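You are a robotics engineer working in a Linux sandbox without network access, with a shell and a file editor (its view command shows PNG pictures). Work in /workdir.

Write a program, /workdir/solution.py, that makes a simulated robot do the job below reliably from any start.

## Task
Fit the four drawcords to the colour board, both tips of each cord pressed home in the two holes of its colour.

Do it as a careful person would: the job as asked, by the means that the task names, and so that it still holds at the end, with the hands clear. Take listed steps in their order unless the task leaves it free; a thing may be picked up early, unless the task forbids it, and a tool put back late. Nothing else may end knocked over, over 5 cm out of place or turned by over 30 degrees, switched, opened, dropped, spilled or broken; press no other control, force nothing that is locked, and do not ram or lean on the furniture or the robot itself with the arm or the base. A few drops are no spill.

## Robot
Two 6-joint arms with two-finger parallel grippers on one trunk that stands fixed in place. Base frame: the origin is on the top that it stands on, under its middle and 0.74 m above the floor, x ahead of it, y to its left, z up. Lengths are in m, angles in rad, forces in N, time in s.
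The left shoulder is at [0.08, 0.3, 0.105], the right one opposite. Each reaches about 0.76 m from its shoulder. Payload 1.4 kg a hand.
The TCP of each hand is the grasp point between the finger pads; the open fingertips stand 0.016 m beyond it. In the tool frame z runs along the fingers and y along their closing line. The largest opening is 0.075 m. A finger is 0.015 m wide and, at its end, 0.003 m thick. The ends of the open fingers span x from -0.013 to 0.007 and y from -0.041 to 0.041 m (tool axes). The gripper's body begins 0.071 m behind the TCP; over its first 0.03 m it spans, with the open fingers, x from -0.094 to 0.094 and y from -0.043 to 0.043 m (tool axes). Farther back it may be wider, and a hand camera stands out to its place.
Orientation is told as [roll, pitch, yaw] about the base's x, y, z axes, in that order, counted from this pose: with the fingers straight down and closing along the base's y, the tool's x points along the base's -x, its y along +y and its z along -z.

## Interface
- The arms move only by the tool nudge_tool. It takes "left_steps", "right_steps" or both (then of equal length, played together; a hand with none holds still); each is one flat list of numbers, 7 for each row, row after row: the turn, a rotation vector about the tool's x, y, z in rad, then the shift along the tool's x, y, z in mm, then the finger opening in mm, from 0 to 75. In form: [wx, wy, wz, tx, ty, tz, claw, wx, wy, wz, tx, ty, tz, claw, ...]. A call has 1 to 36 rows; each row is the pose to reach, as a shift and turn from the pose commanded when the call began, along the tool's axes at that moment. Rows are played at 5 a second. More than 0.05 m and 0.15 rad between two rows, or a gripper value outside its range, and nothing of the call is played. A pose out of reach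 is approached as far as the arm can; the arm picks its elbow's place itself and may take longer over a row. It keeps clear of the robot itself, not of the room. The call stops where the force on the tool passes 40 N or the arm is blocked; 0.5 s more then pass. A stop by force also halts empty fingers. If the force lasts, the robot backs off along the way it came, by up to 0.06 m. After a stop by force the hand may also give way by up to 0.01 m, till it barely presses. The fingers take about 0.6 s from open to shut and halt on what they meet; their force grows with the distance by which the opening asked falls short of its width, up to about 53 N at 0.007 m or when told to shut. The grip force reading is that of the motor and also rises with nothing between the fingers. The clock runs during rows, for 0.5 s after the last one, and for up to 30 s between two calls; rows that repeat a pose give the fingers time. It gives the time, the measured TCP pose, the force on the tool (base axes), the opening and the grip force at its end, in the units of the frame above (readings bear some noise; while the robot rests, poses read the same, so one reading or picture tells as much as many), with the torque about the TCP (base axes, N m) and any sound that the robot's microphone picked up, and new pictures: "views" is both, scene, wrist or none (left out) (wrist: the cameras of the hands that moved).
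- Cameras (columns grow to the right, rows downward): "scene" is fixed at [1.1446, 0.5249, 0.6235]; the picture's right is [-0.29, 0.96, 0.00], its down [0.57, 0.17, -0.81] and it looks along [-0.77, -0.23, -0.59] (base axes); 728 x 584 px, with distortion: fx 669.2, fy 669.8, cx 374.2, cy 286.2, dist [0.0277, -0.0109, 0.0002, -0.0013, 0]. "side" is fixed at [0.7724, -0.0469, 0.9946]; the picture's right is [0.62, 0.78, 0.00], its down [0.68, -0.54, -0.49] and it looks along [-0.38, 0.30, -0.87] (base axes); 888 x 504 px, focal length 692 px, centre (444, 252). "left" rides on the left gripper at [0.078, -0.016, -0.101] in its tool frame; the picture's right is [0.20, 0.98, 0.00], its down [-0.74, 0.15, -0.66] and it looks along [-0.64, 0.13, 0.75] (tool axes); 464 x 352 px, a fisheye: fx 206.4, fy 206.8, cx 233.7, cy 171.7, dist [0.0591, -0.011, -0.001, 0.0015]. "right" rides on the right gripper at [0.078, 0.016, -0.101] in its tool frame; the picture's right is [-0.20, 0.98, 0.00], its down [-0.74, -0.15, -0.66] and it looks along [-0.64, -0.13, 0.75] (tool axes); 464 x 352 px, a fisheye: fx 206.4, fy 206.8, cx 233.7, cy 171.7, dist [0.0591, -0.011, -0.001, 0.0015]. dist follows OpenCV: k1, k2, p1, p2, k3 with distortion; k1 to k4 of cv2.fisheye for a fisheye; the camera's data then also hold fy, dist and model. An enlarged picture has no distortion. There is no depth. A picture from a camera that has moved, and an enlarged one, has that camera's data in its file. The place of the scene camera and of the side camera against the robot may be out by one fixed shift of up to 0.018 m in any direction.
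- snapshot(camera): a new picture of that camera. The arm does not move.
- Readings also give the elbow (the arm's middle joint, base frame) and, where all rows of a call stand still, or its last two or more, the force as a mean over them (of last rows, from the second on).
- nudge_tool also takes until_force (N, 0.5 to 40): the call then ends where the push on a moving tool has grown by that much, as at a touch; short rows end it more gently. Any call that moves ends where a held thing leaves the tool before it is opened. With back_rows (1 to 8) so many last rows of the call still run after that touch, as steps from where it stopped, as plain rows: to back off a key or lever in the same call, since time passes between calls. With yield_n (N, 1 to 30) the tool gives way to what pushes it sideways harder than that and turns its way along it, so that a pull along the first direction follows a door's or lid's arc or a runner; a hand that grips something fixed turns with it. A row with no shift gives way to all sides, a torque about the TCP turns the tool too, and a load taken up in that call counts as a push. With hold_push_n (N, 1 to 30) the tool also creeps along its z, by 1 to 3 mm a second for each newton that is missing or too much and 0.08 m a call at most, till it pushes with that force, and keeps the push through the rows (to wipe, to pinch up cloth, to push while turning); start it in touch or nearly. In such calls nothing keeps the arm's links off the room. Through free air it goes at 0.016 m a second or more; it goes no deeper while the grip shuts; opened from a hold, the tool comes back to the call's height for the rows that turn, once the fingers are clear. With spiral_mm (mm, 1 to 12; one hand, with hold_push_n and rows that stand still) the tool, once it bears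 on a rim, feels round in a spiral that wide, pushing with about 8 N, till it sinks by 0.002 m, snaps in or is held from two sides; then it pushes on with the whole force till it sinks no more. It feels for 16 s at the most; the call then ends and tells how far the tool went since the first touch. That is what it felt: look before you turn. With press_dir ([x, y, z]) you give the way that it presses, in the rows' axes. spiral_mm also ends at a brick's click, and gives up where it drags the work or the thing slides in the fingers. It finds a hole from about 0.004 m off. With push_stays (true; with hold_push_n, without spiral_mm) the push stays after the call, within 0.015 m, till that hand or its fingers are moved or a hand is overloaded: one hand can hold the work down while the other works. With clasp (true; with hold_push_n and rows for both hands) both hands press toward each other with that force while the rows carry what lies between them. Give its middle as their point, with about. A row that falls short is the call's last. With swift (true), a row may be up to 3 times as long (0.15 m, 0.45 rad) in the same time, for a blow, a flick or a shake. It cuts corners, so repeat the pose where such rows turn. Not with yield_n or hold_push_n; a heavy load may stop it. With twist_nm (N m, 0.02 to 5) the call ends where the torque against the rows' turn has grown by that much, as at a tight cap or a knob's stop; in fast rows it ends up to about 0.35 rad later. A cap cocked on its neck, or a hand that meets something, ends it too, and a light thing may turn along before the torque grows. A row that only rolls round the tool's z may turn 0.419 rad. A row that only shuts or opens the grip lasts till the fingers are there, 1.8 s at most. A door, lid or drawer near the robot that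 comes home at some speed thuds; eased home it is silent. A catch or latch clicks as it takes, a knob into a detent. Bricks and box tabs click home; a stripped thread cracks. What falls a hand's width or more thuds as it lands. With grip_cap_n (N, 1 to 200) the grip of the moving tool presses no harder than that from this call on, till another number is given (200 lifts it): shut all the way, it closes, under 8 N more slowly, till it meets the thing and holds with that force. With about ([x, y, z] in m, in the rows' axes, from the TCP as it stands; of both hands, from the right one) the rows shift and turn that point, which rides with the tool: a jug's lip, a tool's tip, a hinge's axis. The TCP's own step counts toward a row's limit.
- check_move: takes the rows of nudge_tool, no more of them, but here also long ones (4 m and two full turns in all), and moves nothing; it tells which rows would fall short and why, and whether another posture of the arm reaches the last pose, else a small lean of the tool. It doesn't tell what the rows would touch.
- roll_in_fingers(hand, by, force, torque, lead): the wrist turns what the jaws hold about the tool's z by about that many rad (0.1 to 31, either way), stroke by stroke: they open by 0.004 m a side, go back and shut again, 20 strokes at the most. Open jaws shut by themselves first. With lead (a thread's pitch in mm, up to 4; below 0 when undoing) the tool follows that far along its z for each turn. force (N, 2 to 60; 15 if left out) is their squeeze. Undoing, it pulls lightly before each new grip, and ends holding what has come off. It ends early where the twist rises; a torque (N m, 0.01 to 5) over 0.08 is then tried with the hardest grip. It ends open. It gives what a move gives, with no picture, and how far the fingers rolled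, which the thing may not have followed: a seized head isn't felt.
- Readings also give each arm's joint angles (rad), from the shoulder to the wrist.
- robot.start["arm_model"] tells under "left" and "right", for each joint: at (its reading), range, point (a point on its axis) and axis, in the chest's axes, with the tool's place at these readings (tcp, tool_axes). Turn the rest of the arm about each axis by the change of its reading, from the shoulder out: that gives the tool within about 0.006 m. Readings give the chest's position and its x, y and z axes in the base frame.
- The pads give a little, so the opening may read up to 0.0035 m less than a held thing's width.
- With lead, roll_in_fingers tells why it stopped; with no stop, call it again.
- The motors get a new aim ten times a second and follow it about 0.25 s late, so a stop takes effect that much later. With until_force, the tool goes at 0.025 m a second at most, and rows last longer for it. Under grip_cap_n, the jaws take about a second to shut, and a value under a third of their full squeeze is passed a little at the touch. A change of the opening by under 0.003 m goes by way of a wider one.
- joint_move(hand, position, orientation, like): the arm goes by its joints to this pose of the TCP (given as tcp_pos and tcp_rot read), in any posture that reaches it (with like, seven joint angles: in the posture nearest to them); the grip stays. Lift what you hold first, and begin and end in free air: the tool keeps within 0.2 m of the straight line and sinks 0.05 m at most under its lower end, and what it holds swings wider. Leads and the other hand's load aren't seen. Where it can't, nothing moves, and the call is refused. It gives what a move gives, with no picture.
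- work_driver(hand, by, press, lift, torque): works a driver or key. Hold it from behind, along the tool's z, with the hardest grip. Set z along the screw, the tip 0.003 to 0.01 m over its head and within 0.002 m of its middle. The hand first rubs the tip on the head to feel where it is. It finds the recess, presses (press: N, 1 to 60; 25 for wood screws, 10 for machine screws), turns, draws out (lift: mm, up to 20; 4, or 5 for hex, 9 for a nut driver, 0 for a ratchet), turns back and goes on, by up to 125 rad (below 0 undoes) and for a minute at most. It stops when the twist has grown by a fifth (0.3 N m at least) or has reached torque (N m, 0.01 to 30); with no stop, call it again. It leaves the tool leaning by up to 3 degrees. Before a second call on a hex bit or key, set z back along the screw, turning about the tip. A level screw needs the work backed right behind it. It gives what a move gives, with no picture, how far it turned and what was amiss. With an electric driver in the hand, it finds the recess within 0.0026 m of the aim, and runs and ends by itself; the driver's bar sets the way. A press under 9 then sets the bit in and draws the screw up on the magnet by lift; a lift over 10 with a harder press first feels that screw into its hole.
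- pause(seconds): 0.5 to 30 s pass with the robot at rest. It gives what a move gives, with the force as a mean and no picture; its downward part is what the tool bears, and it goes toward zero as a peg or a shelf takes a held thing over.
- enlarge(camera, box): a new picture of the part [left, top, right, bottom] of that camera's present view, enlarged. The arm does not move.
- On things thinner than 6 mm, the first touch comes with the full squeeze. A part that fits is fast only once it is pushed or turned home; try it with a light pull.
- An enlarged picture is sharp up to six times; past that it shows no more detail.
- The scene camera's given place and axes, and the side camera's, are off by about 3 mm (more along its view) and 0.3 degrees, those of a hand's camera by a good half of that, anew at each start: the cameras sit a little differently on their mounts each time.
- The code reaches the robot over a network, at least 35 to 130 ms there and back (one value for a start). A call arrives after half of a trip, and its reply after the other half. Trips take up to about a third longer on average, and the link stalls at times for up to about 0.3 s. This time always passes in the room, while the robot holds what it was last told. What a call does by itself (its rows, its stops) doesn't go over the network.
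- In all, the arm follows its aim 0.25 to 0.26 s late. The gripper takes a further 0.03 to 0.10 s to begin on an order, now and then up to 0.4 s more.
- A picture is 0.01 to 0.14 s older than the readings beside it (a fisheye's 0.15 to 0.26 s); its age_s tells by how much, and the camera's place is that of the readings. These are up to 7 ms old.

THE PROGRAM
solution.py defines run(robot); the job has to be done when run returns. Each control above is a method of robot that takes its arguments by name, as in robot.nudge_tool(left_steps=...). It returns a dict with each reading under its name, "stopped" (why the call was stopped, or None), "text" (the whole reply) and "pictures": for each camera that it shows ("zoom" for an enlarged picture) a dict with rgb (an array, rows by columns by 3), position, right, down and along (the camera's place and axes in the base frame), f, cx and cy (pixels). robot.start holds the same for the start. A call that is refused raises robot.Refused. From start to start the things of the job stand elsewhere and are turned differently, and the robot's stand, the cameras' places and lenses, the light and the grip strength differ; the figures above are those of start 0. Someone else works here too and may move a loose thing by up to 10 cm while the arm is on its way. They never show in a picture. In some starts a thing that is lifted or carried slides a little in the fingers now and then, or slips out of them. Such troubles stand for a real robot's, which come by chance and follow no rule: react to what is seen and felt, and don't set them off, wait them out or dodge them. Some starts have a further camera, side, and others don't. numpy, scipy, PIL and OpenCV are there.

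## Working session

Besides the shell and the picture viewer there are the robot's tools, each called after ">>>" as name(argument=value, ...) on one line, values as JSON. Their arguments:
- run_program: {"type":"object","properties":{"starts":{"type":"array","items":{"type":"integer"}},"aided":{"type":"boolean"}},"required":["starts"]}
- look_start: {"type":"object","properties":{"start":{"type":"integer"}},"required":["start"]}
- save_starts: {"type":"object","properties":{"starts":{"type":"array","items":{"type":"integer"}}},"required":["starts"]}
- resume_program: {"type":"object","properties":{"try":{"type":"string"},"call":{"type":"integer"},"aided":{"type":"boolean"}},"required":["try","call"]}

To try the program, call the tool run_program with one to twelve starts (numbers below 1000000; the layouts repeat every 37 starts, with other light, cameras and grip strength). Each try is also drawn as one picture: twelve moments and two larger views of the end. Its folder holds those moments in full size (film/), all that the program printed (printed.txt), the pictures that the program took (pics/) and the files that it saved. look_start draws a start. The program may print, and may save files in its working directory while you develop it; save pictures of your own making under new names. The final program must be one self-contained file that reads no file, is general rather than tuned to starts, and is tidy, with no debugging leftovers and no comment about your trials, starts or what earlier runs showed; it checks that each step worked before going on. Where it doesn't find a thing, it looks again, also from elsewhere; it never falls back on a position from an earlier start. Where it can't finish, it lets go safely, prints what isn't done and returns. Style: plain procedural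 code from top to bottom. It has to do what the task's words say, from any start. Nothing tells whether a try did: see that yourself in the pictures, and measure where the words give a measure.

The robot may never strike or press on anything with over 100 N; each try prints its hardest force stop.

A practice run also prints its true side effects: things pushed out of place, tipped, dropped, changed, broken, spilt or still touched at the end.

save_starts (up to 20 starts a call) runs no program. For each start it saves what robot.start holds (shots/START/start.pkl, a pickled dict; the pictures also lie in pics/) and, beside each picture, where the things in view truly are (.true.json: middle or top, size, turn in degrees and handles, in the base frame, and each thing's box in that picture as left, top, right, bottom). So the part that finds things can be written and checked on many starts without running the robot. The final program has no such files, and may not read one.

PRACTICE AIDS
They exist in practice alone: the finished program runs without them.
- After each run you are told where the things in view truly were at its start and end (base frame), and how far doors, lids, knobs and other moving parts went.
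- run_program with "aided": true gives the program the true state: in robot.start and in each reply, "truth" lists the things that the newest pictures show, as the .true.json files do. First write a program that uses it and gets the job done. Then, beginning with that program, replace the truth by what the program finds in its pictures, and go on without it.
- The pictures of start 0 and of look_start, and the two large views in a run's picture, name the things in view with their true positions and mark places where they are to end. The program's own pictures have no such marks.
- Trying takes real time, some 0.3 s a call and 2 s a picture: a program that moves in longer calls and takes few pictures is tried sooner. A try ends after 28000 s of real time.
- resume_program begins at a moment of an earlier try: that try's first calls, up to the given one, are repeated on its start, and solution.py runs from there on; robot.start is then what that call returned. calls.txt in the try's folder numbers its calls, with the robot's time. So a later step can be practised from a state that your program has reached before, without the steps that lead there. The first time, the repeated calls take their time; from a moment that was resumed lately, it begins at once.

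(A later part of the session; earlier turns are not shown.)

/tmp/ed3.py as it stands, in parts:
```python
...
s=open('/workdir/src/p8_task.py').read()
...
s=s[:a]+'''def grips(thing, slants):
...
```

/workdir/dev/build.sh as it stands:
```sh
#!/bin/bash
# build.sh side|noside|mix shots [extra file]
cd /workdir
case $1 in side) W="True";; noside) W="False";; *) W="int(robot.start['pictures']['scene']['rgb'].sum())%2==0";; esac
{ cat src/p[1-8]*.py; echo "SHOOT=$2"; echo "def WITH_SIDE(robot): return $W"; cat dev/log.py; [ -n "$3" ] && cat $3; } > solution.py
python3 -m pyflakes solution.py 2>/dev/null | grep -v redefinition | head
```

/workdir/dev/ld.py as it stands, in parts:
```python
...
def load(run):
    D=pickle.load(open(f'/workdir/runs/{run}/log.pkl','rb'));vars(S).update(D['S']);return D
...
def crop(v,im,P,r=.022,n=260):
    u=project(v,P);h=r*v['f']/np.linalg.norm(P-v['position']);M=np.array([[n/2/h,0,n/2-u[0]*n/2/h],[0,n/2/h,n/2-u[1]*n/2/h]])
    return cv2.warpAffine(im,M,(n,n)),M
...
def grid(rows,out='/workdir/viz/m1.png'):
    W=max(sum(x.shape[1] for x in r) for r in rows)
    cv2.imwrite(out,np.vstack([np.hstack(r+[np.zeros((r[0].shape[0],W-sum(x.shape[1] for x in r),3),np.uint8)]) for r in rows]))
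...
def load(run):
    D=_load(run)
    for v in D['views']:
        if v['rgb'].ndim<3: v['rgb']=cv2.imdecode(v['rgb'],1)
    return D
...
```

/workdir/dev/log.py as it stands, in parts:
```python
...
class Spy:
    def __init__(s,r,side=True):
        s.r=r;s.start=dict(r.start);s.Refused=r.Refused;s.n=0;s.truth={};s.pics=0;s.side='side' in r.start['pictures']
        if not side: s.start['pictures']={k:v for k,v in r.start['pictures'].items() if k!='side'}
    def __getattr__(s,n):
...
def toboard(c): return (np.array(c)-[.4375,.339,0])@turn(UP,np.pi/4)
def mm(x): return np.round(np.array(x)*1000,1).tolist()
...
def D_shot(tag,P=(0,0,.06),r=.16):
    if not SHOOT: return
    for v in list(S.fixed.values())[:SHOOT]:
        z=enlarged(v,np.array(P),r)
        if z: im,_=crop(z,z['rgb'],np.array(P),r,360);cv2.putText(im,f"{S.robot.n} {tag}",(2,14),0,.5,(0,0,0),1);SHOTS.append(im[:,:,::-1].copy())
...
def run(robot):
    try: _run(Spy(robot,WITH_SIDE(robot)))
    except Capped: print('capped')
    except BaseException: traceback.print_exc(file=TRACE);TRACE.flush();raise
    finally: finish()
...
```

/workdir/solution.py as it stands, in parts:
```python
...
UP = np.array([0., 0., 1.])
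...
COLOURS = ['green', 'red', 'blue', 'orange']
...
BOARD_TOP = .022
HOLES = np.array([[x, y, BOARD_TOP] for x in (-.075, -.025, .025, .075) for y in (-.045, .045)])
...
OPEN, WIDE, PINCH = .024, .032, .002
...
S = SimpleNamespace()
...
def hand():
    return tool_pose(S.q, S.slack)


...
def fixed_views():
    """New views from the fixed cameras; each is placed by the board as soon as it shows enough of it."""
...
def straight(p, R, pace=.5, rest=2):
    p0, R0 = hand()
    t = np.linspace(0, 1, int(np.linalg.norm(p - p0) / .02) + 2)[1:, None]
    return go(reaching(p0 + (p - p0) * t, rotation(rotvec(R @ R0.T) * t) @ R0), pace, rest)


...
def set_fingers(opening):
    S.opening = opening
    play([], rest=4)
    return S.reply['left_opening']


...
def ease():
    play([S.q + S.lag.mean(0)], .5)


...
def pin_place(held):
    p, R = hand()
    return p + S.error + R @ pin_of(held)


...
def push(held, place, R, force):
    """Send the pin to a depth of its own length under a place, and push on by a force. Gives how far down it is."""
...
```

```bash
cd /workdir; grep -n "press\|check\|snap\|pop\|seating\|take\|=====\|in hand" runs/025_start134/trace.txt | cut -c1-190 | head -170
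```

```text
2:[28 39s] ===== orange
7:[42 49s] take 0.006 slant 39 cost 0.07 [ 0.18 -0.74 -0.64] [-73.3, -125.2, 14.7]
12:[61 86s] in hand 1 o[65, 26, 41] az77 tilt1 p[0.   0.54] b0.01 e[-1, -2, 0]/3 | was [-3.2, 0.0, 18.1] 39 now [-2.9, 0.5, 18.1] 37 -0 
13:[61 86s] seating 7 [ 0.49  0.35 -0.8 ] 0.1
15:[67 94s] press 5 [0.6, -0.8, -5.4] F [2.0, -1.1, 6.3]
16:   ! 68 96.8 None ['heard: snap']
17:[68 97s] press 12 [-0.4, -0.0, -11.4] F [-0.6, 0.0, 9.7]
20:[81 111s] take 0.002 slant -69 cost 2.35 [-0.06 -0.47 -0.88] [105.5, 84.4, 37.6]
27:[105 148s] take 0.006 slant -68 cost 1.5 [-0.04 -0.17 -0.98] [110.3, 94.6, 21.6]
33:[131 193s] take 0.006 slant 30 cost 0.16 [ 0.38  0.32 -0.87] [70.5, 41.2, 43.2]
37:   ! 140 210.0 None ['heard: pop']
39:[152 237s] in hand 1 o[66, 28, 43] az157 tilt1 p[0.   0.61] b0.02 e[-1, -3, 0]/0 | was [-1.0, 0.0, 14.0] 30 now [-1.5, 0.5, 13.5] 31 -1 
40:[152 237s] seating 7 [ 0.42  0.3  -0.86] 0.1
42:[160 248s] press 5 [0.7, -3.3, -2.2] F [-1.7, -1.3, 8.9]
44:[170 258s] in hand 1 o[67, 28, 43] az-171 tilt2 p[0.   0.58] b0.01 e[-1, -2, 1]/2 | was [-1.4, 0.5, 13.3] 31 now [-1.4, 0.6, 13.1] 33 -0 
45:[170 258s] seating 7 [ 0.45  0.31 -0.84] 0.11
47:[175 265s] press 5 [-1.3, -0.3, -3.7] F [1.0, -0.4, 6.2]
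48:   ! 176 267.4 None ['heard: snap']
49:[176 267s] press 12 [-3.0, -2.0, -10.7] F [-3.4, 0.0, 11.3]
52:[189 281s] take 0.006 slant 34 cost 0.01 [ 0.56 -0.12 -0.82] [110.7, 136.3, 19.5]
57:[206 316s] in hand 1 o[66, -33, 41] az152 tilt1 p[0.   0.36] b0.01 e[-1, -2, 0]/1 | was [-4.0, 0.0, 13.8] 36 now [-4.6, 0.2, 13.5] 36 0 
58:[206 316s] seating 6 [ 0.51  0.3  -0.8 ] 0.08
60:[214 327s] press 5 [-0.3, -0.1, -4.1] F [1.9, 1.1, 4.6]
61:   ! 215 329.1 None ['heard: snap']
62:[215 329s] press 12 [-1.5, -0.2, -12.0] F [0.9, 1.3, 11.0]
65:[228 343s] check 6 1.00 1.3 1 o[75, -45, 30] az18 tilt0 p[0.5  0.65 0.52 0.58] b0.04 e[-1, -2, 1]/1 
66:[228 343s] check 7 1.00 0.2 1 o[75, 45, 29] az-10 tilt0 p[ 0.57  0.61  0.55 -0.  ] b0.01 e[-1, -3, 0]/1 
67:[228 343s] ===== blue
80:[266 373s] take 0.002 slant -135 cost 0.34 [ 0.63 -0.33 -0.71] [297.8, 69.2, 15.3]
87:[293 423s] take 0.006 slant 40 cost 0.08 [ 0.76  0.08 -0.64] [95.9, 168.7, 14.7]
92:[313 459s] in hand 1 b[16, 28, 45] az47 tilt3 p[0.   0.31] b0.02 e[-1, -2, 0]/1 | was [-2.5, 0.0, 16.0] 39 now [-2.0, 0.9, 16.2] 35 -0 
93:[313 459s] seating 5 [ 0.5   0.29 -0.81] 0.27
95:[321 469s] press 5 [0.0, 0.5, -5.3] F [-1.2, 0.8, 8.6]
96:[322 471s] press 12 [-0.8, 0.7, -9.3] F [-0.9, 0.0, 13.7]
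97:   ! 323 473.2 None ['heard: snap']
98:[323 473s] press 18 [-1.0, 1.1, -10.1] F [-0.3, -0.7, 20.0]
101:[336 489s] take 0.006 slant 34 cost 0.59 [ 0.17  0.   -0.98] [82.9, 91.5, 29.9]
106:[355 534s] in hand 1 b[14, -33, 44] az49 tilt2 p[0.   0.34] b0.01 e[0, -1, 0]/7 | was [-1.3, 0.0, 16.0] 32 now [-1.7, 0.3, 15.6] 31 -0 
107:[355 534s] seating 4 [ 0.46  0.22 -0.86] 0.06
109:[360 542s] press 5 [-0.8, -1.0, -1.6] F [0.0, -3.1, 9.1]
111:[370 551s] in hand 1 b[15, -32, 41] az47 tilt2 p[0.   0.37] b0.01 e[1, -1, 1]/8 | was [-1.4, 0.3, 15.2] 31 now [-1.3, 0.1, 15.2] 29 0 
112:[370 551s] seating 4 [ 0.44  0.21 -0.87] 0.06
114:[377 561s] press 5 [-0.3, -1.5, -0.2] F [1.3, -0.1, 6.3]
116:[383 569s] press 5 [3.0, 1.8, -4.1] F [-2.4, -0.1, 7.1]
117:   ! 384 571.4 None ['heard: snap']
118:[384 571s] press 12 [1.6, 1.8, -9.9] F [-2.8, -0.4, 13.3]
121:[398 587s] check 4 1.00 1.1 1 b[25, -45, 30] az-125 tilt1 p[0.43 0.53 0.54 0.63] b0.04 e[-1, -2, 0]/2 
122:[398 587s] check 5 1.00 1.9 1 b[25, 46, 31] az-130 tilt1 p[0.37 0.48 0.39 0.  ] b0.01 e[0, -2, 0]/5 
123:[398 587s] check 6 1.00 0.7 1 o[74, -45, 30] az-158 tilt1 p[0.5  0.5  0.55 0.6 ] b0.03 e[-2, -2, 1]/1 
124:[398 587s] check 7 1.00 -0.0 1 o[74, 44, 29] az150 tilt1 p[ 0.56  0.34  0.34 -0.  ] b0.00 e[-2, -3, 0]/1 
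125:[398 587s] take 0.006 slant 40 cost 0.61 [ 0.6   0.22 -0.77] [18.2, 42.5, 46.4]
129:[406 604s] pressed again [-1.0, 0.2, -10.2] F [-1.6, -2.3, 16.2]
131:[419 621s] check 4 1.00 1.1 1 b[25, -45, 30] az-154 tilt1 p[0.48 0.52 0.52 0.62] b0.03 e[-2, -2, 0]/1 
132:[419 621s] check 5 1.00 2.7 1 b[25, 46, 32] az128 tilt1 p[0.52 0.54 0.38 0.  ] b0.01 e[-1, -2, 0]/3 
133:[419 621s] check 6 1.00 0.7 1 o[74, -45, 30] az-162 tilt0 p[0.52 0.63 0.53 0.59] b0.03 e[-2, -2, 1]/1 
134:[419 621s] check 7 1.00 0.6 1 o[74, 44, 30] az-173 tilt0 p[ 0.56  0.38  0.34 -0.  ] b0.01 e[-2, -3, 1]/1 
135:[419 621s] take 0.006 slant 35 cost 0.67 [ 0.44  0.37 -0.82] [20.0, 40.8, 45.8]
139:[427 637s] pressed again [-1.5, -0.4, -8.7] F [0.6, -0.1, 15.6]
141:[440 659s] check 4 1.00 0.5 1 b[26, -45, 30] az-39 tilt0 p[0.4  0.5  0.48 0.62] b0.03 e[0, -2, 0]/1 
142:[440 659s] check 5 1.00 2.0 1 b[25, 46, 31] az22 tilt0 p[0.51 0.57 0.49 0.  ] b0.01 e[-1, -2, 0]/4 
143:[440 659s] check 6 1.00 0.2 1 o[75, -45, 29] az-40 tilt0 p[0.5  0.61 0.6  0.59] b0.03 e[0, -2, 0]/2 
144:[440 659s] check 7 1.00 0.1 1 o[75, 45, 29] az-140 tilt0 p[ 0.56  0.44  0.55 -0.  ] b0.01 e[-1, -3, 0]/1 
145:[440 659s] take 0.006 slant 30 cost 0.78 [ 0.44  0.29 -0.85] [20.1, 41.4, 45.0]
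149:[449 677s] pressed again [0.1, -2.0, -9.2] F [-0.9, -0.3, 15.9]
151:[462 693s] check 4 1.00 0.4 1 b[25, -45, 29] az4 tilt0 p[0.55 0.53 0.31 0.62] b0.03 e[-1, -2, -1]/1 
152:[462 693s] check 5 1.00 1.7 1 b[25, 47, 31] az-37 tilt1 p[0.54 0.53 0.48 0.  ] b0.01 e[-1, -1, 0]/5 
153:[462 693s] check 6 1.00 0.3 1 o[75, -45, 29] az-42 tilt0 p[0.56 0.62 0.61 0.59] b0.03 e[0, -2, 0]/2 
154:[462 693s] check 7 1.00 0.4 1 o[75, 45, 29] az126 tilt1 p[ 0.6   0.48  0.55 -0.01] b0.01 e[-1, -2, 0]/1 
155:[462 693s] ===== red
160:[476 706s] take 0.006 slant 40 cost 0.08 [ 0.27 -0.72 -0.64] [-138.8, -161.1, 14.7]
165:[495 745s] in hand 1 r[-37, 31, 46] az33 tilt4 p[0.   0.47] b0.00 e[0, -2, 1]/1 | was [-2.4, 0.0, 17.3] 40 now [-2.8, 0.9, 16.8] 36 -0 
166:[495 745s] seating 3 [ 0.56  0.2  -0.81] 0.24
168:[503 755s] press 5 [0.5, -0.0, -4.2] F [-2.2, -1.0, 9.9]
169:[504 757s] press 12 [-1.6, -1.7, -8.9] F [-0.6, 0.3, 14.0]
170:   ! 505 759.4 None ['heard: snap']
171:[505 759s] press 18 [-1.2, -1.0, -10.5] F [-1.3, -0.9, 22.1]
174:[518 774s] take 0.006 slant 18 cost 0.58 [-0.11 -0.36 -0.93] [-20.8, 103.4, 32.4]
179:[539 821s] in hand 1 r[-30, -32, 42] az48 tilt1 p[0.   0.39] b0.01 e[-2, -2, 0]/2 | was [-1.1, 0.0, 14.8] 18 now [-1.1, 0.5, 14.7] 18 0 
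180:[539 821s] seating 2 [ 0.28  0.1  -0.95] 0.04
182:[544 828s] press 5 [-1.6, 0.9, -5.6] F [-1.8, -0.5, 7.5]
183:   ! 545 830.0 None ['heard: snap']
184:[545 830s] press 12 [-2.0, 0.5, -11.2] F [0.9, -0.8, 14.0]
187:[558 846s] check 2 1.00 0.6 1 r[-25, -45, 30] az143 tilt1 p[0.4  0.48 0.26 0.59] b0.02 e[-1, -2, 1]/1 
188:[558 846s] check 3 1.00 0.1 1 r[-24, 45, 29] az74 tilt0 p[0.29 0.36 0.51 0.  ] b0.01 e[-1, -2, 0]/1 
189:[558 846s] check 4 1.00 0.7 1 b[25, -45, 30] az148 tilt0 p[0.36 0.52 0.29 0.62] b0.03 e[-1, -2, 0]/1 
190:[558 846s] check 5 1.00 1.6 1 b[25, 46, 31] az-87 tilt1 p[0.51 0.53 0.48 0.  ] b0.01 e[-1, -1, 0]/5 
191:[558 846s] check 6 1.00 0.4 1 o[75, -45, 29] az-99 tilt1 p[0.52 0.62 0.61 0.57] b0.04 e[0, -2, 0]/2 
192:[558 846s] check 7 1.00 0.4 1 o[75, 45, 29] az23 tilt0 p[ 0.58  0.58  0.55 -0.  ] b0.00 e[-1, -2, 0]/1 
193:[558 846s] ===== green
198:[572 857s] take 0.006 slant 40 cost 0.24 [-0.1  -0.76 -0.64] [126.9, -63.5, 14.7]
203:[591 894s] in hand 1 g[-85, 27, 47] az18 tilt4 p[0.   0.22] b0.03 e[-1, -1, 1]/0 | was [-4.0, 0.0, 16.7] 40 now [-3.4, -0.1, 17.4] 36 -0 
204:[591 894s] seating 1 [ 0.56  0.2  -0.81] 0.05
206:[598 904s] press 5 [-0.5, -0.1, -2.3] F [0.3, 1.2, 5.7]
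208:[608 914s] in hand 1 g[-85, 27, 46] az11 tilt2 p[0.   0.43] b0.03 e[0, -1, 0]/3 | was [-4.3, -0.1, 18.5] 36 now [-4.0, 0.7, 18.7] 35 -0 
209:[608 914s] seating 1 [ 0.54  0.2  -0.82] 0.04
211:[613 920s] press 5 [0.4, 0.0, -6.9] F [0.7, -0.9, 9.5]
212:   ! 614 922.5 None ['heard: snap']
213:[614 922s] press 12 [-1.3, 0.1, -11.4] F [0.1, 1.7, 13.4]
216:[627 943s] take 0.006 slant 35 cost 0.41 [ 0.  0. -1.] [-15.4, 91.6, 29.4]
221:[645 985s] in hand 1 g[-86, -34, 45] az8 tilt3 p[0.   0.31] b0.03 e[0, -1, 0]/2 | was [-3.5, 0.0, 16.5] 35 now [-3.3, 0.6, 16.6] 33 -0 
222:[645 985s] seating 0 [ 0.54  0.1  -0.83] 0.04
224:[651 993s] press 5 [-1.3, -2.1, -2.3] F [-0.8, -1.0, 8.8]
226:[661 1003s] in hand 1 g[-85, -33, 44] az15 tilt2 p[0.   0.32] b0.03 e[0, -2, 0]/2 | was [-3.0, 0.6, 16.3] 33 now [-2.9, 0.7, 16.2] 32 0 
227:[661 1003s] seating 0 [ 0.53  0.09 -0.84] 0.04
229:[666 1009s] press 5 [0.4, -0.0, -4.9] F [-0.7, -0.6, 9.0]
230:[667 1012s] press 12 [-2.2, -0.2, -8.3] F [0.2, -1.3, 14.2]
231:[668 1014s] press 18 [-1.5, 1.5, -9.1] F [-1.4, -1.6, 21.3]
232:[669 1016s] press 25 [-3.8, 3.1, -14.1] F [-0.8, 0.3, 26.3]
234:[678 1026s] in hand 1 g[-86, -34, 44] az25 tilt3 p[0.   0.35] b0.03 e[-1, -2, -1]/3 | was [-3.3, 0.7, 16.8] 32 now [-2.9, 1.0, 16.9] 30 -0 
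235:[678 1026s] seating 0 [ 0.5   0.09 -0.86] 0.03
237:[683 1033s] press 5 [-0.8, -0.5, -2.5] F [-0.4, -0.1, 5.2]
239:[688 1040s] press 5 [1.8, 0.4, -6.5] F [-0.2, -1.5, 9.7]
240:[689 1042s] press 12 [1.1, 1.1, -9.9] F [-1.8, -0.2, 13.9]
241:   ! 690 1044.0 None ['heard: snap']
242:[690 1044s] press 18 [0.0, 1.5, -10.7] F [-1.7, -0.7, 21.7]
245:[703 1062s] check 0 1.00 2.2 1 g[-74, -45, 31] az126 tilt1 p[0.36 0.43 0.61 0.62] b0.03 e[-1, -2, 0]/4 
246:[703 1062s] check 1 1.00 0.2 1 g[-74, 45, 29] az3 tilt1 p[0.49 0.37 0.52 0.61] b0.04 e[0, -2, 0]/1 
247:[703 1062s] check 2 1.00 -0.3 1 r[-25, -46, 29] az119 tilt1 p[0.36 0.46 0.27 0.56] b0.02 e[-1, -2, 0]/0 
248:[703 1062s] check 3 1.00 -0.4 1 r[-25, 45, 29] az88 tilt0 p[0.21 0.27 0.47 0.34] b0.01 e[-1, -2, 0]/1 
249:[703 1062s] check 4 1.00 0.6 1 b[25, -45, 30] az79 tilt0 p[0.54 0.49 0.59 0.62] b0.03 e[-1, -2, 0]/1 
250:[703 1062s] check 5 1.00 0.7 1 b[25, 46, 30] az-83 tilt2 p[0.53 0.48 0.46 0.37] b0.02 e[-1, -1, -1]/5 
251:[703 1062s] check 6 1.00 0.1 1 o[75, -45, 29] az-101 tilt1 p[0.57 0.55 0.6  0.57] b0.04 e[0, -2, 0]/2 
252:[703 1062s] check 7 1.00 0.0 1 o[75, 45, 29] az-172 tilt1 p[0.61 0.53 0.54 0.6 ] b0.04 e[-1, -2, 0]/1 
253:[703 1062s] take 0.006 slant 30 cost 0.13 [ 0.47  0.17 -0.87] [-80.5, -47.0, 45.3]
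257:[712 1081s] pressed again [-1.3, -0.6, -9.3] F [0.7, -0.8, 15.1]
259:[726 1098s] check 0 1.00 1.8 1 g[-74, -45, 31] az108 tilt1 p[0.38 0.39 0.6  0.61] b0.03 e[0, -2, 0]/4 
260:[726 1098s] check 1 1.00 -0.2 1 g[-75, 45, 29] az19 tilt0 p[0.45 0.38 0.53 0.6 ] b0.02 e[-1, -2, 0]/1 
261:[726 1098s] check 2 1.00 -0.5 1 r[-25, -46, 29] az115 tilt1 p[0.35 0.47 0.19 0.5 ] b0.02 e[-1, -2, 0]/0 
262:[726 1098s] check 3 1.00 -0.5 1 r[-25, 44, 28] az164 tilt1 p[0.22 0.27 0.47 0.33] b0.01 e[-2, -2, -1]/1 
263:[726 1098s] check 4 1.00 0.5 1 b[25, -45, 30] az14 tilt0 p[0.54 0.51 0.43 0.62] b0.03 e[-1, -2, 0]/1 
264:[726 1098s] check 5 1.00 0.9 1 b[25, 46, 30] az-92 tilt1 p[0.53 0.48 0.47 0.36] b0.02 e[-1, -1, -1]/5 
265:[726 1098s] check 6 1.00 0.0 1 o[75, -45, 29] az-16 tilt0 p[0.58 0.56 0.59 0.57] b0.04 e[0, -2, 0]/2 
266:[726 1098s] check 7 1.00 0.2 1 o[75, 45, 29] az-132 tilt0 p[0.61 0.54 0.54 0.59] b0.04 e[-1, -2, 0]/1 
267:[726 1098s] take 0.006 slant 35 cost 0.35 [ 0.54  0.24 -0.81] [-81.2, -47.4, 44.8]
271:[734 1117s] pressed again [-2.4, 1.2, -10.1] F [0.8, -1.3, 13.9]
273:[747 1133s] check 0 1.00 2.2 1 g[-74, -45, 31] az102 tilt2 p[0.37 0.42 0.62 0.62] b0.03 e[0, -3, 0]/4 
274:[747 1133s] check 1 1.00 -0.2 1 g[-75, 45, 29] az158 tilt0 p[0.45 0.39 0.53 0.6 ] b0.02 e[-1, -2, 0]/1 
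275:[747 1133s] check 2 1.00 -0.5 1 r[-25, -46, 29] az124 tilt1 p[0.37 0.48 0.11 0.5 ] b0.02 e[-1, -2, 0]/0 
276:[747 1133s] check 3 1.00 -0.4 1 r[-25, 44, 29] az-27 tilt0 p[0.21 0.27 0.47 0.33] b0.01 e[-2, -2, 0]/1 
277:[747 1133s] check 4 1.00 0.6 1 b[25, -45, 30] az35 tilt1 p[0.54 0.5  0.57 0.62] b0.03 e[-1, -2, 0]/1 
278:[747 1133s] check 5 1.00 0.8 1 b[25, 46, 30] az-81 tilt2 p[0.53 0.48 0.46 0.37] b0.01 e[-1, -1, -1]/5 
279:[747 1133s] check 6 1.00 0.0 1 o[75, -45, 29] az-88 tilt0 p[0.58 0.54 0.6  0.58] b0.04 e[0, -2, 0]/2 
280:[747 1133s] check 7 1.00 0.1 1 o[75, 45, 29] az-141 tilt0 p[0.6  0.55 0.55 0.59] b0.04 e[-1, -2, 0]/1 
281:[747 1133s] take 0.006 slant 35 cost 0.35 [ 0.59 -0.04 -0.81] [-81.7, -44.8, 45.2]
285:[755 1153s] pressed again [-3.0, -0.3, -10.8] F [0.0, 0.0, 14.2]
287:[769 1170s] check 0 1.00 1.8 1 g[-74, -45, 31] az55 tilt0 p[0.36 0.36 0.56 0.6 ] b0.03 e[0, -2, 0]/5 
288:[769 1170s] check 1 1.00 -0.3 1 g[-75, 45, 29] az120 tilt0 p[0.45 0.38 0.53 0.6 ] b0.02 e[-1, -2, 0]/1 
289:[769 1170s] check 2 1.00 -0.4 1 r[-25, -46, 29] az122 tilt1 p[0.36 0.46 0.29 0.51] b0.02 e[-1, -2, 0]/0 
290:[769 1170s] check 3 1.00 -0.5 1 r[-25, 45, 29] az116 tilt1 p[0.21 0.29 0.48 0.33] b0.01 e[-1, -2, 0]/1 
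291:[769 1170s] check 4 1.00 0.4 1 b[25, -45, 29] az66 tilt1 p[0.54 0.51 0.4  0.61] b0.03 e[-1, -2, -1]/1 
292:[769 1170s] check 5 1.00 0.6 1 b[25, 46, 30] az-84 tilt2 p[0.52 0.49 0.47 0.37] b0.01 e[-1, -1, -1]/5 
293:[769 1170s] check 6 1.00 0.0 1 o[75, -45, 29] az-47 tilt0 p[0.58 0.55 0.59 0.57] b0.04 e[0, -2, 0]/2 
294:[769 1170s] check 7 1.00 0.2 1 o[75, 45, 29] az-175 tilt0 p[0.61 0.53 0.54 0.59] b0.04 e[-1, -2, 0]/1 
```

```bash
cd /workdir; ls runs/025_start134 runs/025_start134/film; cat runs/025_start134/printed.txt; ls runs | tail -20
```

```text
runs/025_start134:
calls.txt
film
film.png
fits0.jpg
fits1.jpg
fits2.jpg
fits3.jpg
log.pkl
pics
printed.txt
shots0.jpg
shots1.jpg
solution.py
trace.txt

runs/025_start134/film:
00_0s.png
01_39s.png
02_78s.png
03_141s.png
04_212s.png
05_348s.png
06_417s.png
07_604s.png
08_699s.png
09_852s.png
10_1005s.png
11_1177s.png
Not done: a tip of the green cord is in its hole but not pressed fully home.
calls 770 pictures 325 cpu 131 no side [0, 1, 2, 3, 4, 5, 6, 7]
023_start5
023_start6
023_start7
023_start8
023_start9
024_start10
024_start12
024_start14
024_start15
024_start16
024_start18
024_start6
024_start8
025_start131
025_start133
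025_start134
025_start136
025_start139
025_start140
025_start141
```

```bash
cd /workdir; ls -t dev | head -70; grep -l "robot.start" dev/e*.py; cat dev/ld.py; tail -5 runs/025_start134/calls.txt | cut -c1-200
```

```text
ev.sh
edit4.py
t7.py
edit3.py
t6.py
t5.py
e12.py
edit2.py
t4.py
edit1.py
t3.py
t2.py
t1.py
r4.py
r6.py
log.py
r5.py
r3.py
sub.py
tr.sh
r2.py
plan.py
rod.py
shapes.pkl
trace_cords.py
e11.py
e10.py
t13.py
build.sh
t12.py
t11.py
t10.py
t9.py
t8.py
ld.py
e9.py
e8.py
e7.py
e6.py
e5.py
e3.py
mot0.py
e4.py
a3.py
a2.py
a1.py
tools.py
vis0.py
e2.py
base.py
reach.py
e1.py
montage.py
dev/e1.py
dev/e2.py
dev/e5.py
import pickle,glob,time,sys,os
exec(''.join(open(f).read() for f in sorted(glob.glob('/workdir/src/p[1-8]*.py'))))
sys.path.insert(0,'/workdir/dev');from montage import montage
np.set_printoptions(precision=4,suppress=True,linewidth=200)
def load(run):
    D=pickle.load(open(f'/workdir/runs/{run}/log.pkl','rb'));vars(S).update(D['S']);return D
def toboard(c): return (np.array(c)-[.4375,.339,0])@turn(UP,np.pi/4)
def review(v): return make_view(v,v['position'],v['axes'],v['balance'])
def show(v,tips):
    im=v['rgb'].copy()
    for t in tips:
        mid=t.centre+BODY_MIDDLE*t.axis;s=unit(mid-v['position']);ac=unit(np.cross(s,t.axis));pl=np.stack([np.cross(ac,s),ac]);sl=int(round(np.arccos(abs(s@t.axis))/DEG))
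        for u in project(v,mid+(INSIDE[sl]+OUTSIDE[sl])/2@pl): cv2.circle(im,tuple(np.rint(u).astype(int)),1,(255,255,0),-1)
        cv2.circle(im,tuple(np.rint(project(v,t.centre+PIN_END*t.axis)).astype(int)),2,(255,0,255),-1)
    return im
def err(t,T):
    g=min(T,key=lambda g:np.linalg.norm(toboard(g['centre'])-t.centre));a=heading(np.array((g['yaw']-135)*DEG))
    d=(t.centre-toboard(g['centre']))*1e3
    return f"[{d@a:.1f} {d@np.cross(UP,a):.1f} {d[2]:.1f} {np.arccos(min(1,t.axis@a))/DEG:.0f}° w{t.wrong.max():.2f} r{t.right.min():.2f}]"
def crop(v,im,P,r=.022,n=260):
    u=project(v,P);h=r*v['f']/np.linalg.norm(P-v['position']);M=np.array([[n/2/h,0,n/2-u[0]*n/2/h],[0,n/2/h,n/2-u[1]*n/2/h]])
    return cv2.warpAffine(im,M,(n,n)),M
def panel(v,t,n=260,lab=False):
    im=v['rgb']
    if lab: im=np.array([[90,90,90],[0,200,0],[255,0,0],[0,0,255],[255,160,0]],np.uint8)[v['label']];im[v['pale']]=230
    im,M=crop(v,im,t.centre,n=n)
    mid=t.centre+BODY_MIDDLE*t.axis;s=unit(mid-v['position']);ac=unit(np.cross(s,t.axis));pl=np.stack([np.cross(ac,s),ac]);sl=int(round(np.arccos(abs(s@t.axis))/DEG))
    for O,c in((INSIDE,(255,255,0)),(OUTSIDE,(0,0,0))):
        for u in project(v,mid+O[sl]@pl): cv2.circle(im,tuple(np.rint(M@np.r_[u,1]).astype(int)),1,c,-1)
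    cv2.circle(im,tuple(np.rint(M@np.r_[project(v,t.centre+PIN_END*t.axis),1]).astype(int)),3,(255,0,255),-1)
    return im[:,:,::-1].copy()
def grid(rows,out='/workdir/viz/m1.png'):
    W=max(sum(x.shape[1] for x in r) for r in rows)
    cv2.imwrite(out,np.vstack([np.hstack(r+[np.zeros((r[0].shape[0],W-sum(x.shape[1] for x in r),3),np.uint8)]) for r in rows]))
_load=load
def load(run):
    D=_load(run)
    for v in D['views']:
        if v['rgb'].ndim<3: v['rgb']=cv2.imdecode(v['rgb'],1)
    return D
def mm(x): return np.round(np.array(x)*1000,1).tolist()
766 1165.4 s enlarge
767 1170.5 s nudge_tool
768 1170.5 s snapshot
769 1170.7 s enlarge
770 1177.3 s nudge_tool
```

```bash
cd /workdir; for f in runs/02[345]_start*/trace.txt; do grep -h "check [0-9]" $f | tail -8 | awk -v f=$(basename $(dirname $f)) '{n=split($0,a,"/"); printf "%s/%s ", $6, a[n]} END {print f}'; done
```

```text
1/2  1/2  1/1  1/1  1/1  1/2  1/1  1/2  023_start0
1/3  1/2  1/0  1/0  1/0  1/1  1/1  1/1  023_start1
1/2  1/0  1/0  1/0  1/3  1/1  1/4  1/1  023_start3
1/2  1/2  1/0  1/0  1/1  1/1  1/2  1/0  023_start5
023_start6
1/2  1/1  1/1  1/1  1/2  1/2  1/3  1/1  023_start7
1/1  1/2  1/1  1/1  1/3  1/2  1/1  1/2  023_start8
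1/0  1/2  1/3  1/1  1/3  1/0  1/1  1/0  023_start9
-0.5/1  -0.4/2  0.4/2  0.1/1  -0.4/3  -0.3/2  0.8/4  0.3/1  024_start10
-0.3/1  -0.5/1  0.5/3  0.1/2  -0.4/3  -0.5/1  0.2/2  -0.1/0  024_start12
-0.5/1  -0.4/2  0.7/3  -0.0/1  -0.5/2  -0.5/1  0.6/3  0.1/2  024_start14
0.1/2  -0.3/1  0.6/2  -0.1/1  -0.1/3  -0.1/2  0.9/3  -0.1/1  024_start15
-0.5/0  -0.5/1  0.7/4  -0.5/1  0.1/1  -0.5/1  0.5/0  0.9/1  024_start16
-0.5/1  0.4/2  -0.1/1  0.2/1  -0.5/2  -0.2/2  0.4/1  -0.1/1  024_start18
0.3/3  -0.5/2  0.2/1  -0.5/1  -0.5/1  -0.5/1  0.7/0  0.2/1  024_start6
-0.4/1  -0.3/2  -0.1/1  -0.2/1  -0.5/1  -0.5/0  0.3/1  0.2/1  024_start8
1.2/2  -0.5/2  0.0/1  0.2/1  -0.5/0  -0.4/2  0.4/1  -0.4/1  025_start131
-0.1/3  -0.1/2  0.9/1  0.1/2  -0.3/1  -0.5/2  0.7/1  0.5/1  025_start133
1.8/5  -0.3/1  -0.4/0  -0.5/1  0.4/1  0.6/5  0.0/2  0.2/1  025_start134
-0.5/1  -0.5/2  -0.2/1  0.0/2  -0.5/1  -0.5/1  0.4/1  0.2/1  025_start136
-0.3/2  -0.4/1  -0.2/2  -0.2/2  -0.5/1  -0.5/2  0.6/1  -0.2/1  025_start139
-0.5/2  -0.2/2  0.6/0  -0.1/1  -0.3/0  -0.3/2  0.8/2  1.1/0  025_start140
-0.5/4  -0.5/1  -0.0/1  0.2/2  -0.4/2  -0.4/2  0.0/0  -0.1/0  025_start141
```

```bash
cd /workdir; cat dev/e5.py | head -40; cat dev/e11.py | head -30; sed -n 700,713p runs/025_start134/calls.txt; sed -n 253,259p runs/025_start134/trace.txt | cut -c1-200
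```

```text
def info(robot,r,n):
    s=robot.snapshot(camera='scene');T=[(t['centre'],t['tilt'],t['foot_top_z']) for t in s['truth'] if t['name']=='red cord tip']
    print(n,r['time_s'],r['left_tcp_pos'],r['left_force'],r['left_opening'],[l for l in r['text'].split('\n') if not l.startswith(('left_','right_','chest','time','left joints'))],T)
    c=s['pictures']['scene'];P=np.array([.387,.355,.04]);u=project(c,P)[0];h=22
    robot.enlarge(camera='scene',box=[int(u[0]-h),int(u[1]-h*.8),int(u[0]+h),int(u[1]+h*.8)])
def run(robot):
    d=[-.643,0,.766]
    info(robot,robot.start,'start')
    for F in(4,8,12,16,22):
        r=robot.nudge_tool(left_steps=[0,0,0,0,0,0,0]*8,hold_push_n=F,press_dir=d);info(robot,r,F)
    for s in(5,10,10,10):
        r=robot.nudge_tool(left_steps=[0,0,0,.643*s,0,-.766*s,0]*3);info(robot,r,-s)
def dev(tag):
    cam='side' if 'side' in S.fixed else 'scene'
    pic=S.robot.snapshot(camera=cam)['pictures'][cam];v=dict(S.fixed[cam],rgb=pic['rgb'])
    g=cv2.GaussianBlur(pic['rgb'].max(2).astype(np.float32),(0,0),1);dark=(g<95).astype(np.float32)
    hp=hand_points(S.opening)[:48];tip=np.array([[0,s*.0135,.024] for s in(-1,1)]+[[.016,s*.015,z] for s in(-1,1) for z in(0,-.02)]+[[0,0,.01]])
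    ds=np.arange(-.1,.4,.005);sc=[]
    for d in ds:
        p,R=tool_pose(S.q+np.eye(6)[2]*d,S.slack);sc.append(sample(dark,project(v,p+(hp*[.9,1,1])@R.T)).mean()-.6*sample(dark,project(v,p+tip@R.T)).mean())
    d=ds[np.argmax(sc)]
    p,R=tool_pose(S.q,S.slack);c,M=crop(v,pic['rgb'],p,.12,240)
    for P in hp: cv2.circle(c,tuple(np.rint(M@np.r_[project(v,p+R@P),1]).astype(int)),1,(255,0,255),-1)
    cv2.putText(c,f"{tag} {d:.3f}",(3,15),0,.5,(255,0,0),1);IM.append(c[:,:,::-1].copy())
    print(tag,S.reply['time_s'],f'{d:.3f} {max(sc):.2f}',S.q[1:4],np.round((S.command-S.q)[1:4]*1000),S.reply['left_force'])
IM=[]
def _run(robot):
    begin(robot);find_board();survey()
    del S.fixed['side']
    out=outward(np.zeros(3));home=within_range(motor_angles(turn(UP,out)@[-.13,0,.23],leaning(out,25*DEG)))
    for k,(pace,e) in enumerate(((1,.45),(1,.25),(.5,.25),(1,.6))):
        far=np.array([-.3,.85+(.45-e)*.45,e,1.1,1.6,0.])
        go([far],pace,3);dev(f'far{k}');play([],rest=5);dev('held');play([],rest=10);dev('held')
        go([(far+home)/2],pace,0);dev('half');go([far],pace,3);dev('far');go([home],pace,1);dev('home');play([],rest=3);dev('home');play([],rest=3);dev('home')
    sheet(IM,8,'dev',32)
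700 1057.3 s enlarge
701 1062.5 s nudge_tool
702 1062.5 s snapshot
703 1062.7 s enlarge
704 1071.5 s nudge_tool
705 1071.5 s snapshot
706 1071.8 s enlarge
707 1071.9 s enlarge
708 1073.8 s nudge_tool
709 1075.0 s nudge_tool
710 1076.4 s nudge_tool
711 1078.0 s nudge_tool
712 1081.0 s nudge_tool
713 1082.8 s nudge_tool
[703 1062s] take 0.006 slant 30 cost 0.13 [ 0.47  0.17 -0.87] [-80.5, -47.0, 45.3]
[707 1072s] again 1 g[-75, -45, 31] az28 tilt0 p[-0.01  0.36] b0.01 e[-3, -2, 0]/4 
[710 1076s] down [-1.2, -3.0, 1.2] F [0.0, -0.6, 1.6] open 0.0325
[711 1078s] shut [-1.3, -1.7, 1.1] F [-2.0, -2.4, 4.1] open 0.0116
[712 1081s] pressed again [-1.3, -0.6, -9.3] F [0.7, -0.8, 15.1]
[726 1098s] shapes {0: (103, [-100, -44, 53], [-64, 50, 155])}
[726 1098s] check 0 1.00 1.8 1 g[-74, -45, 31] az108 tilt1 p[0.38 0.39 0.6  0.61] b0.03 e[0, -2, 0]/4 
```

View /workdir/runs/025_start134/film/11_1177s.png

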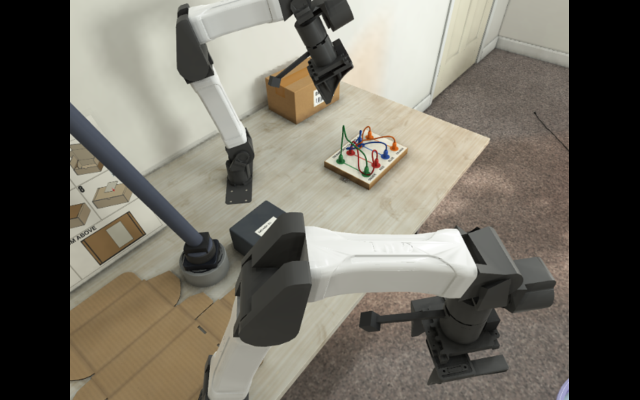

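```bash
cd /workdir; cat > dev/e13.py <<'EOF'
def restore(robot,run,n):
    D=pickle.load(open(f'/workdir/runs/{run}/log.pkl','rb'));vars(S).update(D['S']);S.robot=robot
    m=[e for e in D['log'] if e['n']<=n][-1];S.q,S.command=m['q'],m['c'];S.reply=robot.start;S.slack=np.tanh((S.command[0]-S.q[0])/.003)
    st=[s for s in D['states'] if s['n']<=n and 'shapes' in s][-1];S.shapes,S.seated=dict(st['shapes']),set(st['seated'])
    return D
def info(tag,hole):
    fixed_views();r=S.robot.last
    T=[(np.round(toboard(t['centre'])*1000,1).tolist(),t['centre'],t.get('tilt'),t.get('foot_top_z')) for t in r['truth'] if t['name']==COLOURS[hole//2]+' cord tip' and np.linalg.norm(toboard(t['centre'])-HOLES[hole])<.03]
    print(tag,mm(hand()[0]),S.reply['left_force'],S.reply['left_opening'],T,[l for l in S.reply['text'].split('\n') if l.startswith('heard')])
    D_shot(tag,HOLES[hole]+UP*.005,.02)
def _run(robot):
    restore(robot,'025_start134',711);S.opening=0;S.cur=0
    p,R=hand();held=SimpleNamespace(colour=0,centre=(HOLES[0]+UP*.009-p)@R,axis=-UP@R,width=.0116)
    info('start',0);S.trail=S.lag.mean(0);place=pin_place(held)*[1,1,0]+UP*BOARD_TOP
    for F in (8,15,22,28,34):
        push(held,place,R,F);info(f'F{F}',0)
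    ease();info('eased',0);set_fingers(OPEN);info('open',0)
    p,R=hand();straight(p-.07*R[:,2],R);info('away',0)
EOF
sed -i 's/WITH_SIDE(robot)))/WITH_SIDE(robot)))/' dev/log.py; dev/build.sh noside 1 dev/e13.py; sed -i "s/s.side='side' in r.start\['pictures'\]/s.side='side' in r.start.get('pictures',{})/; s/for k,v in r.start\['pictures'\].items() if k!='side'/for k,v in r.start.get('pictures',{}).items() if k!='side'/" dev/log.py; dev/build.sh noside 1 dev/e13.py; grep -n "S.robot.start" solution.py
```

```text
433:        if camera not in S.robot.start['pictures']:
833:        cameras = [c for c in ('scene', 'side', 'left') if c in S.robot.start['pictures']]
```

```bash
cd /workdir; python3 - <<'EOF'
s=open('dev/e13.py').read()
s=s.replace("S.reply=robot.start;","S.reply=robot.start;robot.start['pictures']={'scene':0};")
open('dev/e13.py','w').write(s)
EOF
dev/build.sh noside 1 dev/e13.py
```

```text
(no output)
```

>>> resume_program(try="025_start134", call=711, aided=true)

```text
start 134: the program ran to its end; ended at 1098 s after 26 calls; force stops 0; side effects: none; picture: runs/026_start134/film.png
truly, at the start (base frame, m): green drawcord middle [0.55, 0.449, 0.003]; green cord tip middle [0.582, 0.372, 0.006], turned 36.0 degrees; green cord tip middle [0.616, 0.397, 0.006], turned 36.0 degrees; red drawcord middle [0.385, 0.139, 0.003]; red cord tip middle [0.449, 0.085, 0.006], turned 65.0 degrees; red cord tip middle [0.467, 0.123, 0.006], turned 65.0 degrees; blue drawcord middle [0.633, 0.557, 0.003]; blue cord tip middle [0.676, 0.485, 0.006], turned 45.0 degrees; blue cord tip middle [0.705, 0.515, 0.006], turned 45.0 degrees; orange drawcord middle [0.428, 0.205, 0.003]; orange cord tip middle [0.487, 0.192, 0.006],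 turned 57.0 degrees; orange cord tip middle [0.51, 0.227, 0.006], turned 57.0 degrees; stock carton middle [0.272, 0.675, 0.06], turned 41.0 degrees; mailer right front ear middle [0.107, -0.21, 0.002], turned to -0.0 degrees (shut 90.0, open 0.0); mailer right inner wall middle [0.098, -0.1, 0.002], turned to 0.0 degrees (shut 90.0, open 0.0); mailer right wall top middle [0.076, -0.122, 0.002], turned to 0.0 degrees (shut 90.0, open 0.0)
truly, at the end (base frame, m): green drawcord middle [0.373, 0.294, 0.104]; green cord tip middle [0.352, 0.32, 0.029], turned -25.0 degrees; green cord tip middle [0.416, 0.257, 0.031], turned 104.0 degrees; red drawcord middle [0.417, 0.291, 0.051]; red cord tip middle [0.451, 0.291, 0.029], turned 66.0 degrees; red cord tip middle [0.388, 0.355, 0.029], turned -24.0 degrees; blue drawcord middle [0.422, 0.352, 0.061]; blue cord tip middle [0.422, 0.391, 0.031], turned -16.0 degrees; blue cord tip middle [0.486, 0.327, 0.03], turned 114.0 degrees; orange drawcord middle [0.451, 0.39, 0.043]; orange cord tip middle [0.458, 0.426, 0.029], turned -10.0 degrees; orange cord tip middle [0.521, 0.362, 0.029], turned -19.0 degrees; label middle [0.168, 0.023, 0.075], turned 45.0 degrees; label feeder middle [0.141, 0.05, 0.038], turned 45.0 degrees; mailer right front ear middle [0.107, -0.21, 0.002], turned to -0.0 degrees (shut 90.0, open 0.0); mailer right inner wall middle [0.098, -0.1, 0.002], turned to 0.0 degrees (shut 90.0, open 0.0)
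truly, parts that move: mailer right front ear turns from 90 (shut) to 0 (open) degrees: -0 at the start, -0 to -0 on the way, -0 at the end; mailer right inner wall turns from 90 (shut) to 0 (open) degrees: 0 at the start, 0 to 0 on the way, 0 at the end; mailer right wall top turns from 90 (shut) to 0 (open) degrees: 0 at the start, 0 to 0 on the way, 0 at the end; mailer front wall turns from 90 (shut) to 0 (open) degrees: 0 at the start, 0 to 0 on the way, 0 at the end
start [-81.9, -48.7, 46.6] [-0.9, -1.1, 3.4] 0.0116 [([-72.5, -43.5, 31.0], [0.417, 0.257, 0.031], 6, [0.014, 0.048])] []
F8 [-82.9, -48.8, 45.6] [0.1, -0.4, 8.7] 0.0115 [([-72.5, -43.5, 31.0], [0.417, 0.257, 0.031], 6, [0.014, 0.048])] []
F15 [-83.1, -47.3, 44.2] [-0.2, -0.3, 14.9] 0.0115 [([-72.5, -43.5, 31.0], [0.417, 0.257, 0.031], 5, [0.014, 0.048])] []
F22 [-84.1, -47.1, 43.2] [0.0, 0.5, 21.9] 0.0116 [([-72.5, -43.5, 31.0], [0.417, 0.257, 0.031], 5, [0.014, 0.048])] []
F28 [-85.4, -44.8, 40.3] [1.7, 0.1, 27.5] 0.0116 [([-72.5, -43.5, 31.0], [0.417, 0.257, 0.031], 5, [0.014, 0.047])] []
F34 [-85.5, -44.1, 37.7] [0.5, 1.1, 29.9] 0.0115 [([-72.5, -43.5, 31.0], [0.417, 0.257, 0.031], 6, [0.014, 0.047])] []
eased [-82.1, -47.3, 45.6] [1.1, 0.3, 2.6] 0.0114 [([-72.5, -43.5, 31.0], [0.417, 0.257, 0.031], 6, [0.014, 0.048])] []
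open [-83.2, -46.7, 44.1] [-0.2, 0.4, 0.9] 0.0245 [([-73.2, -42.8, 31.0], [0.416, 0.257, 0.031], 4, [0.014, 0.048])] []
away [-113.9, -58.4, 104.6] [0.6, 0.8, -1.8] 0.0245 [([-73.2, -42.8, 31.0], [0.416, 0.257, 0.031], 4, [0.014, 0.048])] []
calls 26 pictures 18 cpu 3 no side [0, 1, 2, 3, 4, 5, 6, 7]
```

View /workdir/runs/026_start134/shots0.jpg

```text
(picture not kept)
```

```bash
cd /workdir; python3 - <<'EOF'
import pickle,json,glob
f=sorted(glob.glob('shots/*/pics/*scene*.true.json')+glob.glob('shots/*/*scene*.true.json'))[:1];print(f)
for t in json.load(open(f[0])):
    if 'tip' in str(t)[:60] or 'board' in str(t)[:60]: print(t)
EOF
```

```text
['shots/0/pics/000_scene.true.json']
```

```bash
cd /workdir; cat > dev/t14.py <<'EOF'
exec(open('/workdir/dev/ld.py').read())
D=load('025_start134')
ims=[]
for hole in (0,5,1):
  row=[]
  for v in D['views']:
    if v['n']>=700 and v['n']<730 and v['camera']=='left' and (v['tag'].startswith('check') or v['tag']=='again'):
        im,M=crop(v,v['rgb'],HOLES[hole]+UP*.008,.02,260);row.append(im[:,:,::-1].copy())
  ims.append(row[:7])
grid(ims)
EOF
python3 dev/t14.py; python3 -c "
import json;d=json.load(open('/workdir/shots/0/pics/000_scene.true.json'));print(type(d));print([t for t in (d if isinstance(d,list) else d[list(d)[-1]]) if 'tip' in t['name'] or 'board' in t['name']][:2])"
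```

```text
<class 'dict'>
[{'name': 'green cord tip', 'centre': [0.593, 0.276, 0.006], 'size': [0.012, 0.012, 0.032], 'yaw': 60.0, 'tilt': 90, 'foot_top_z': [0.0, 0.012], 'box': [301, 387, 324, 403]}, {'name': 'green cord tip', 'centre': [0.614, 0.313, 0.006], 'size': [0.012, 0.012, 0.032], 'yaw': 60.0, 'tilt': 90, 'foot_top_z': [0.0, 0.012], 'box': [323, 405, 346, 422]}]
```

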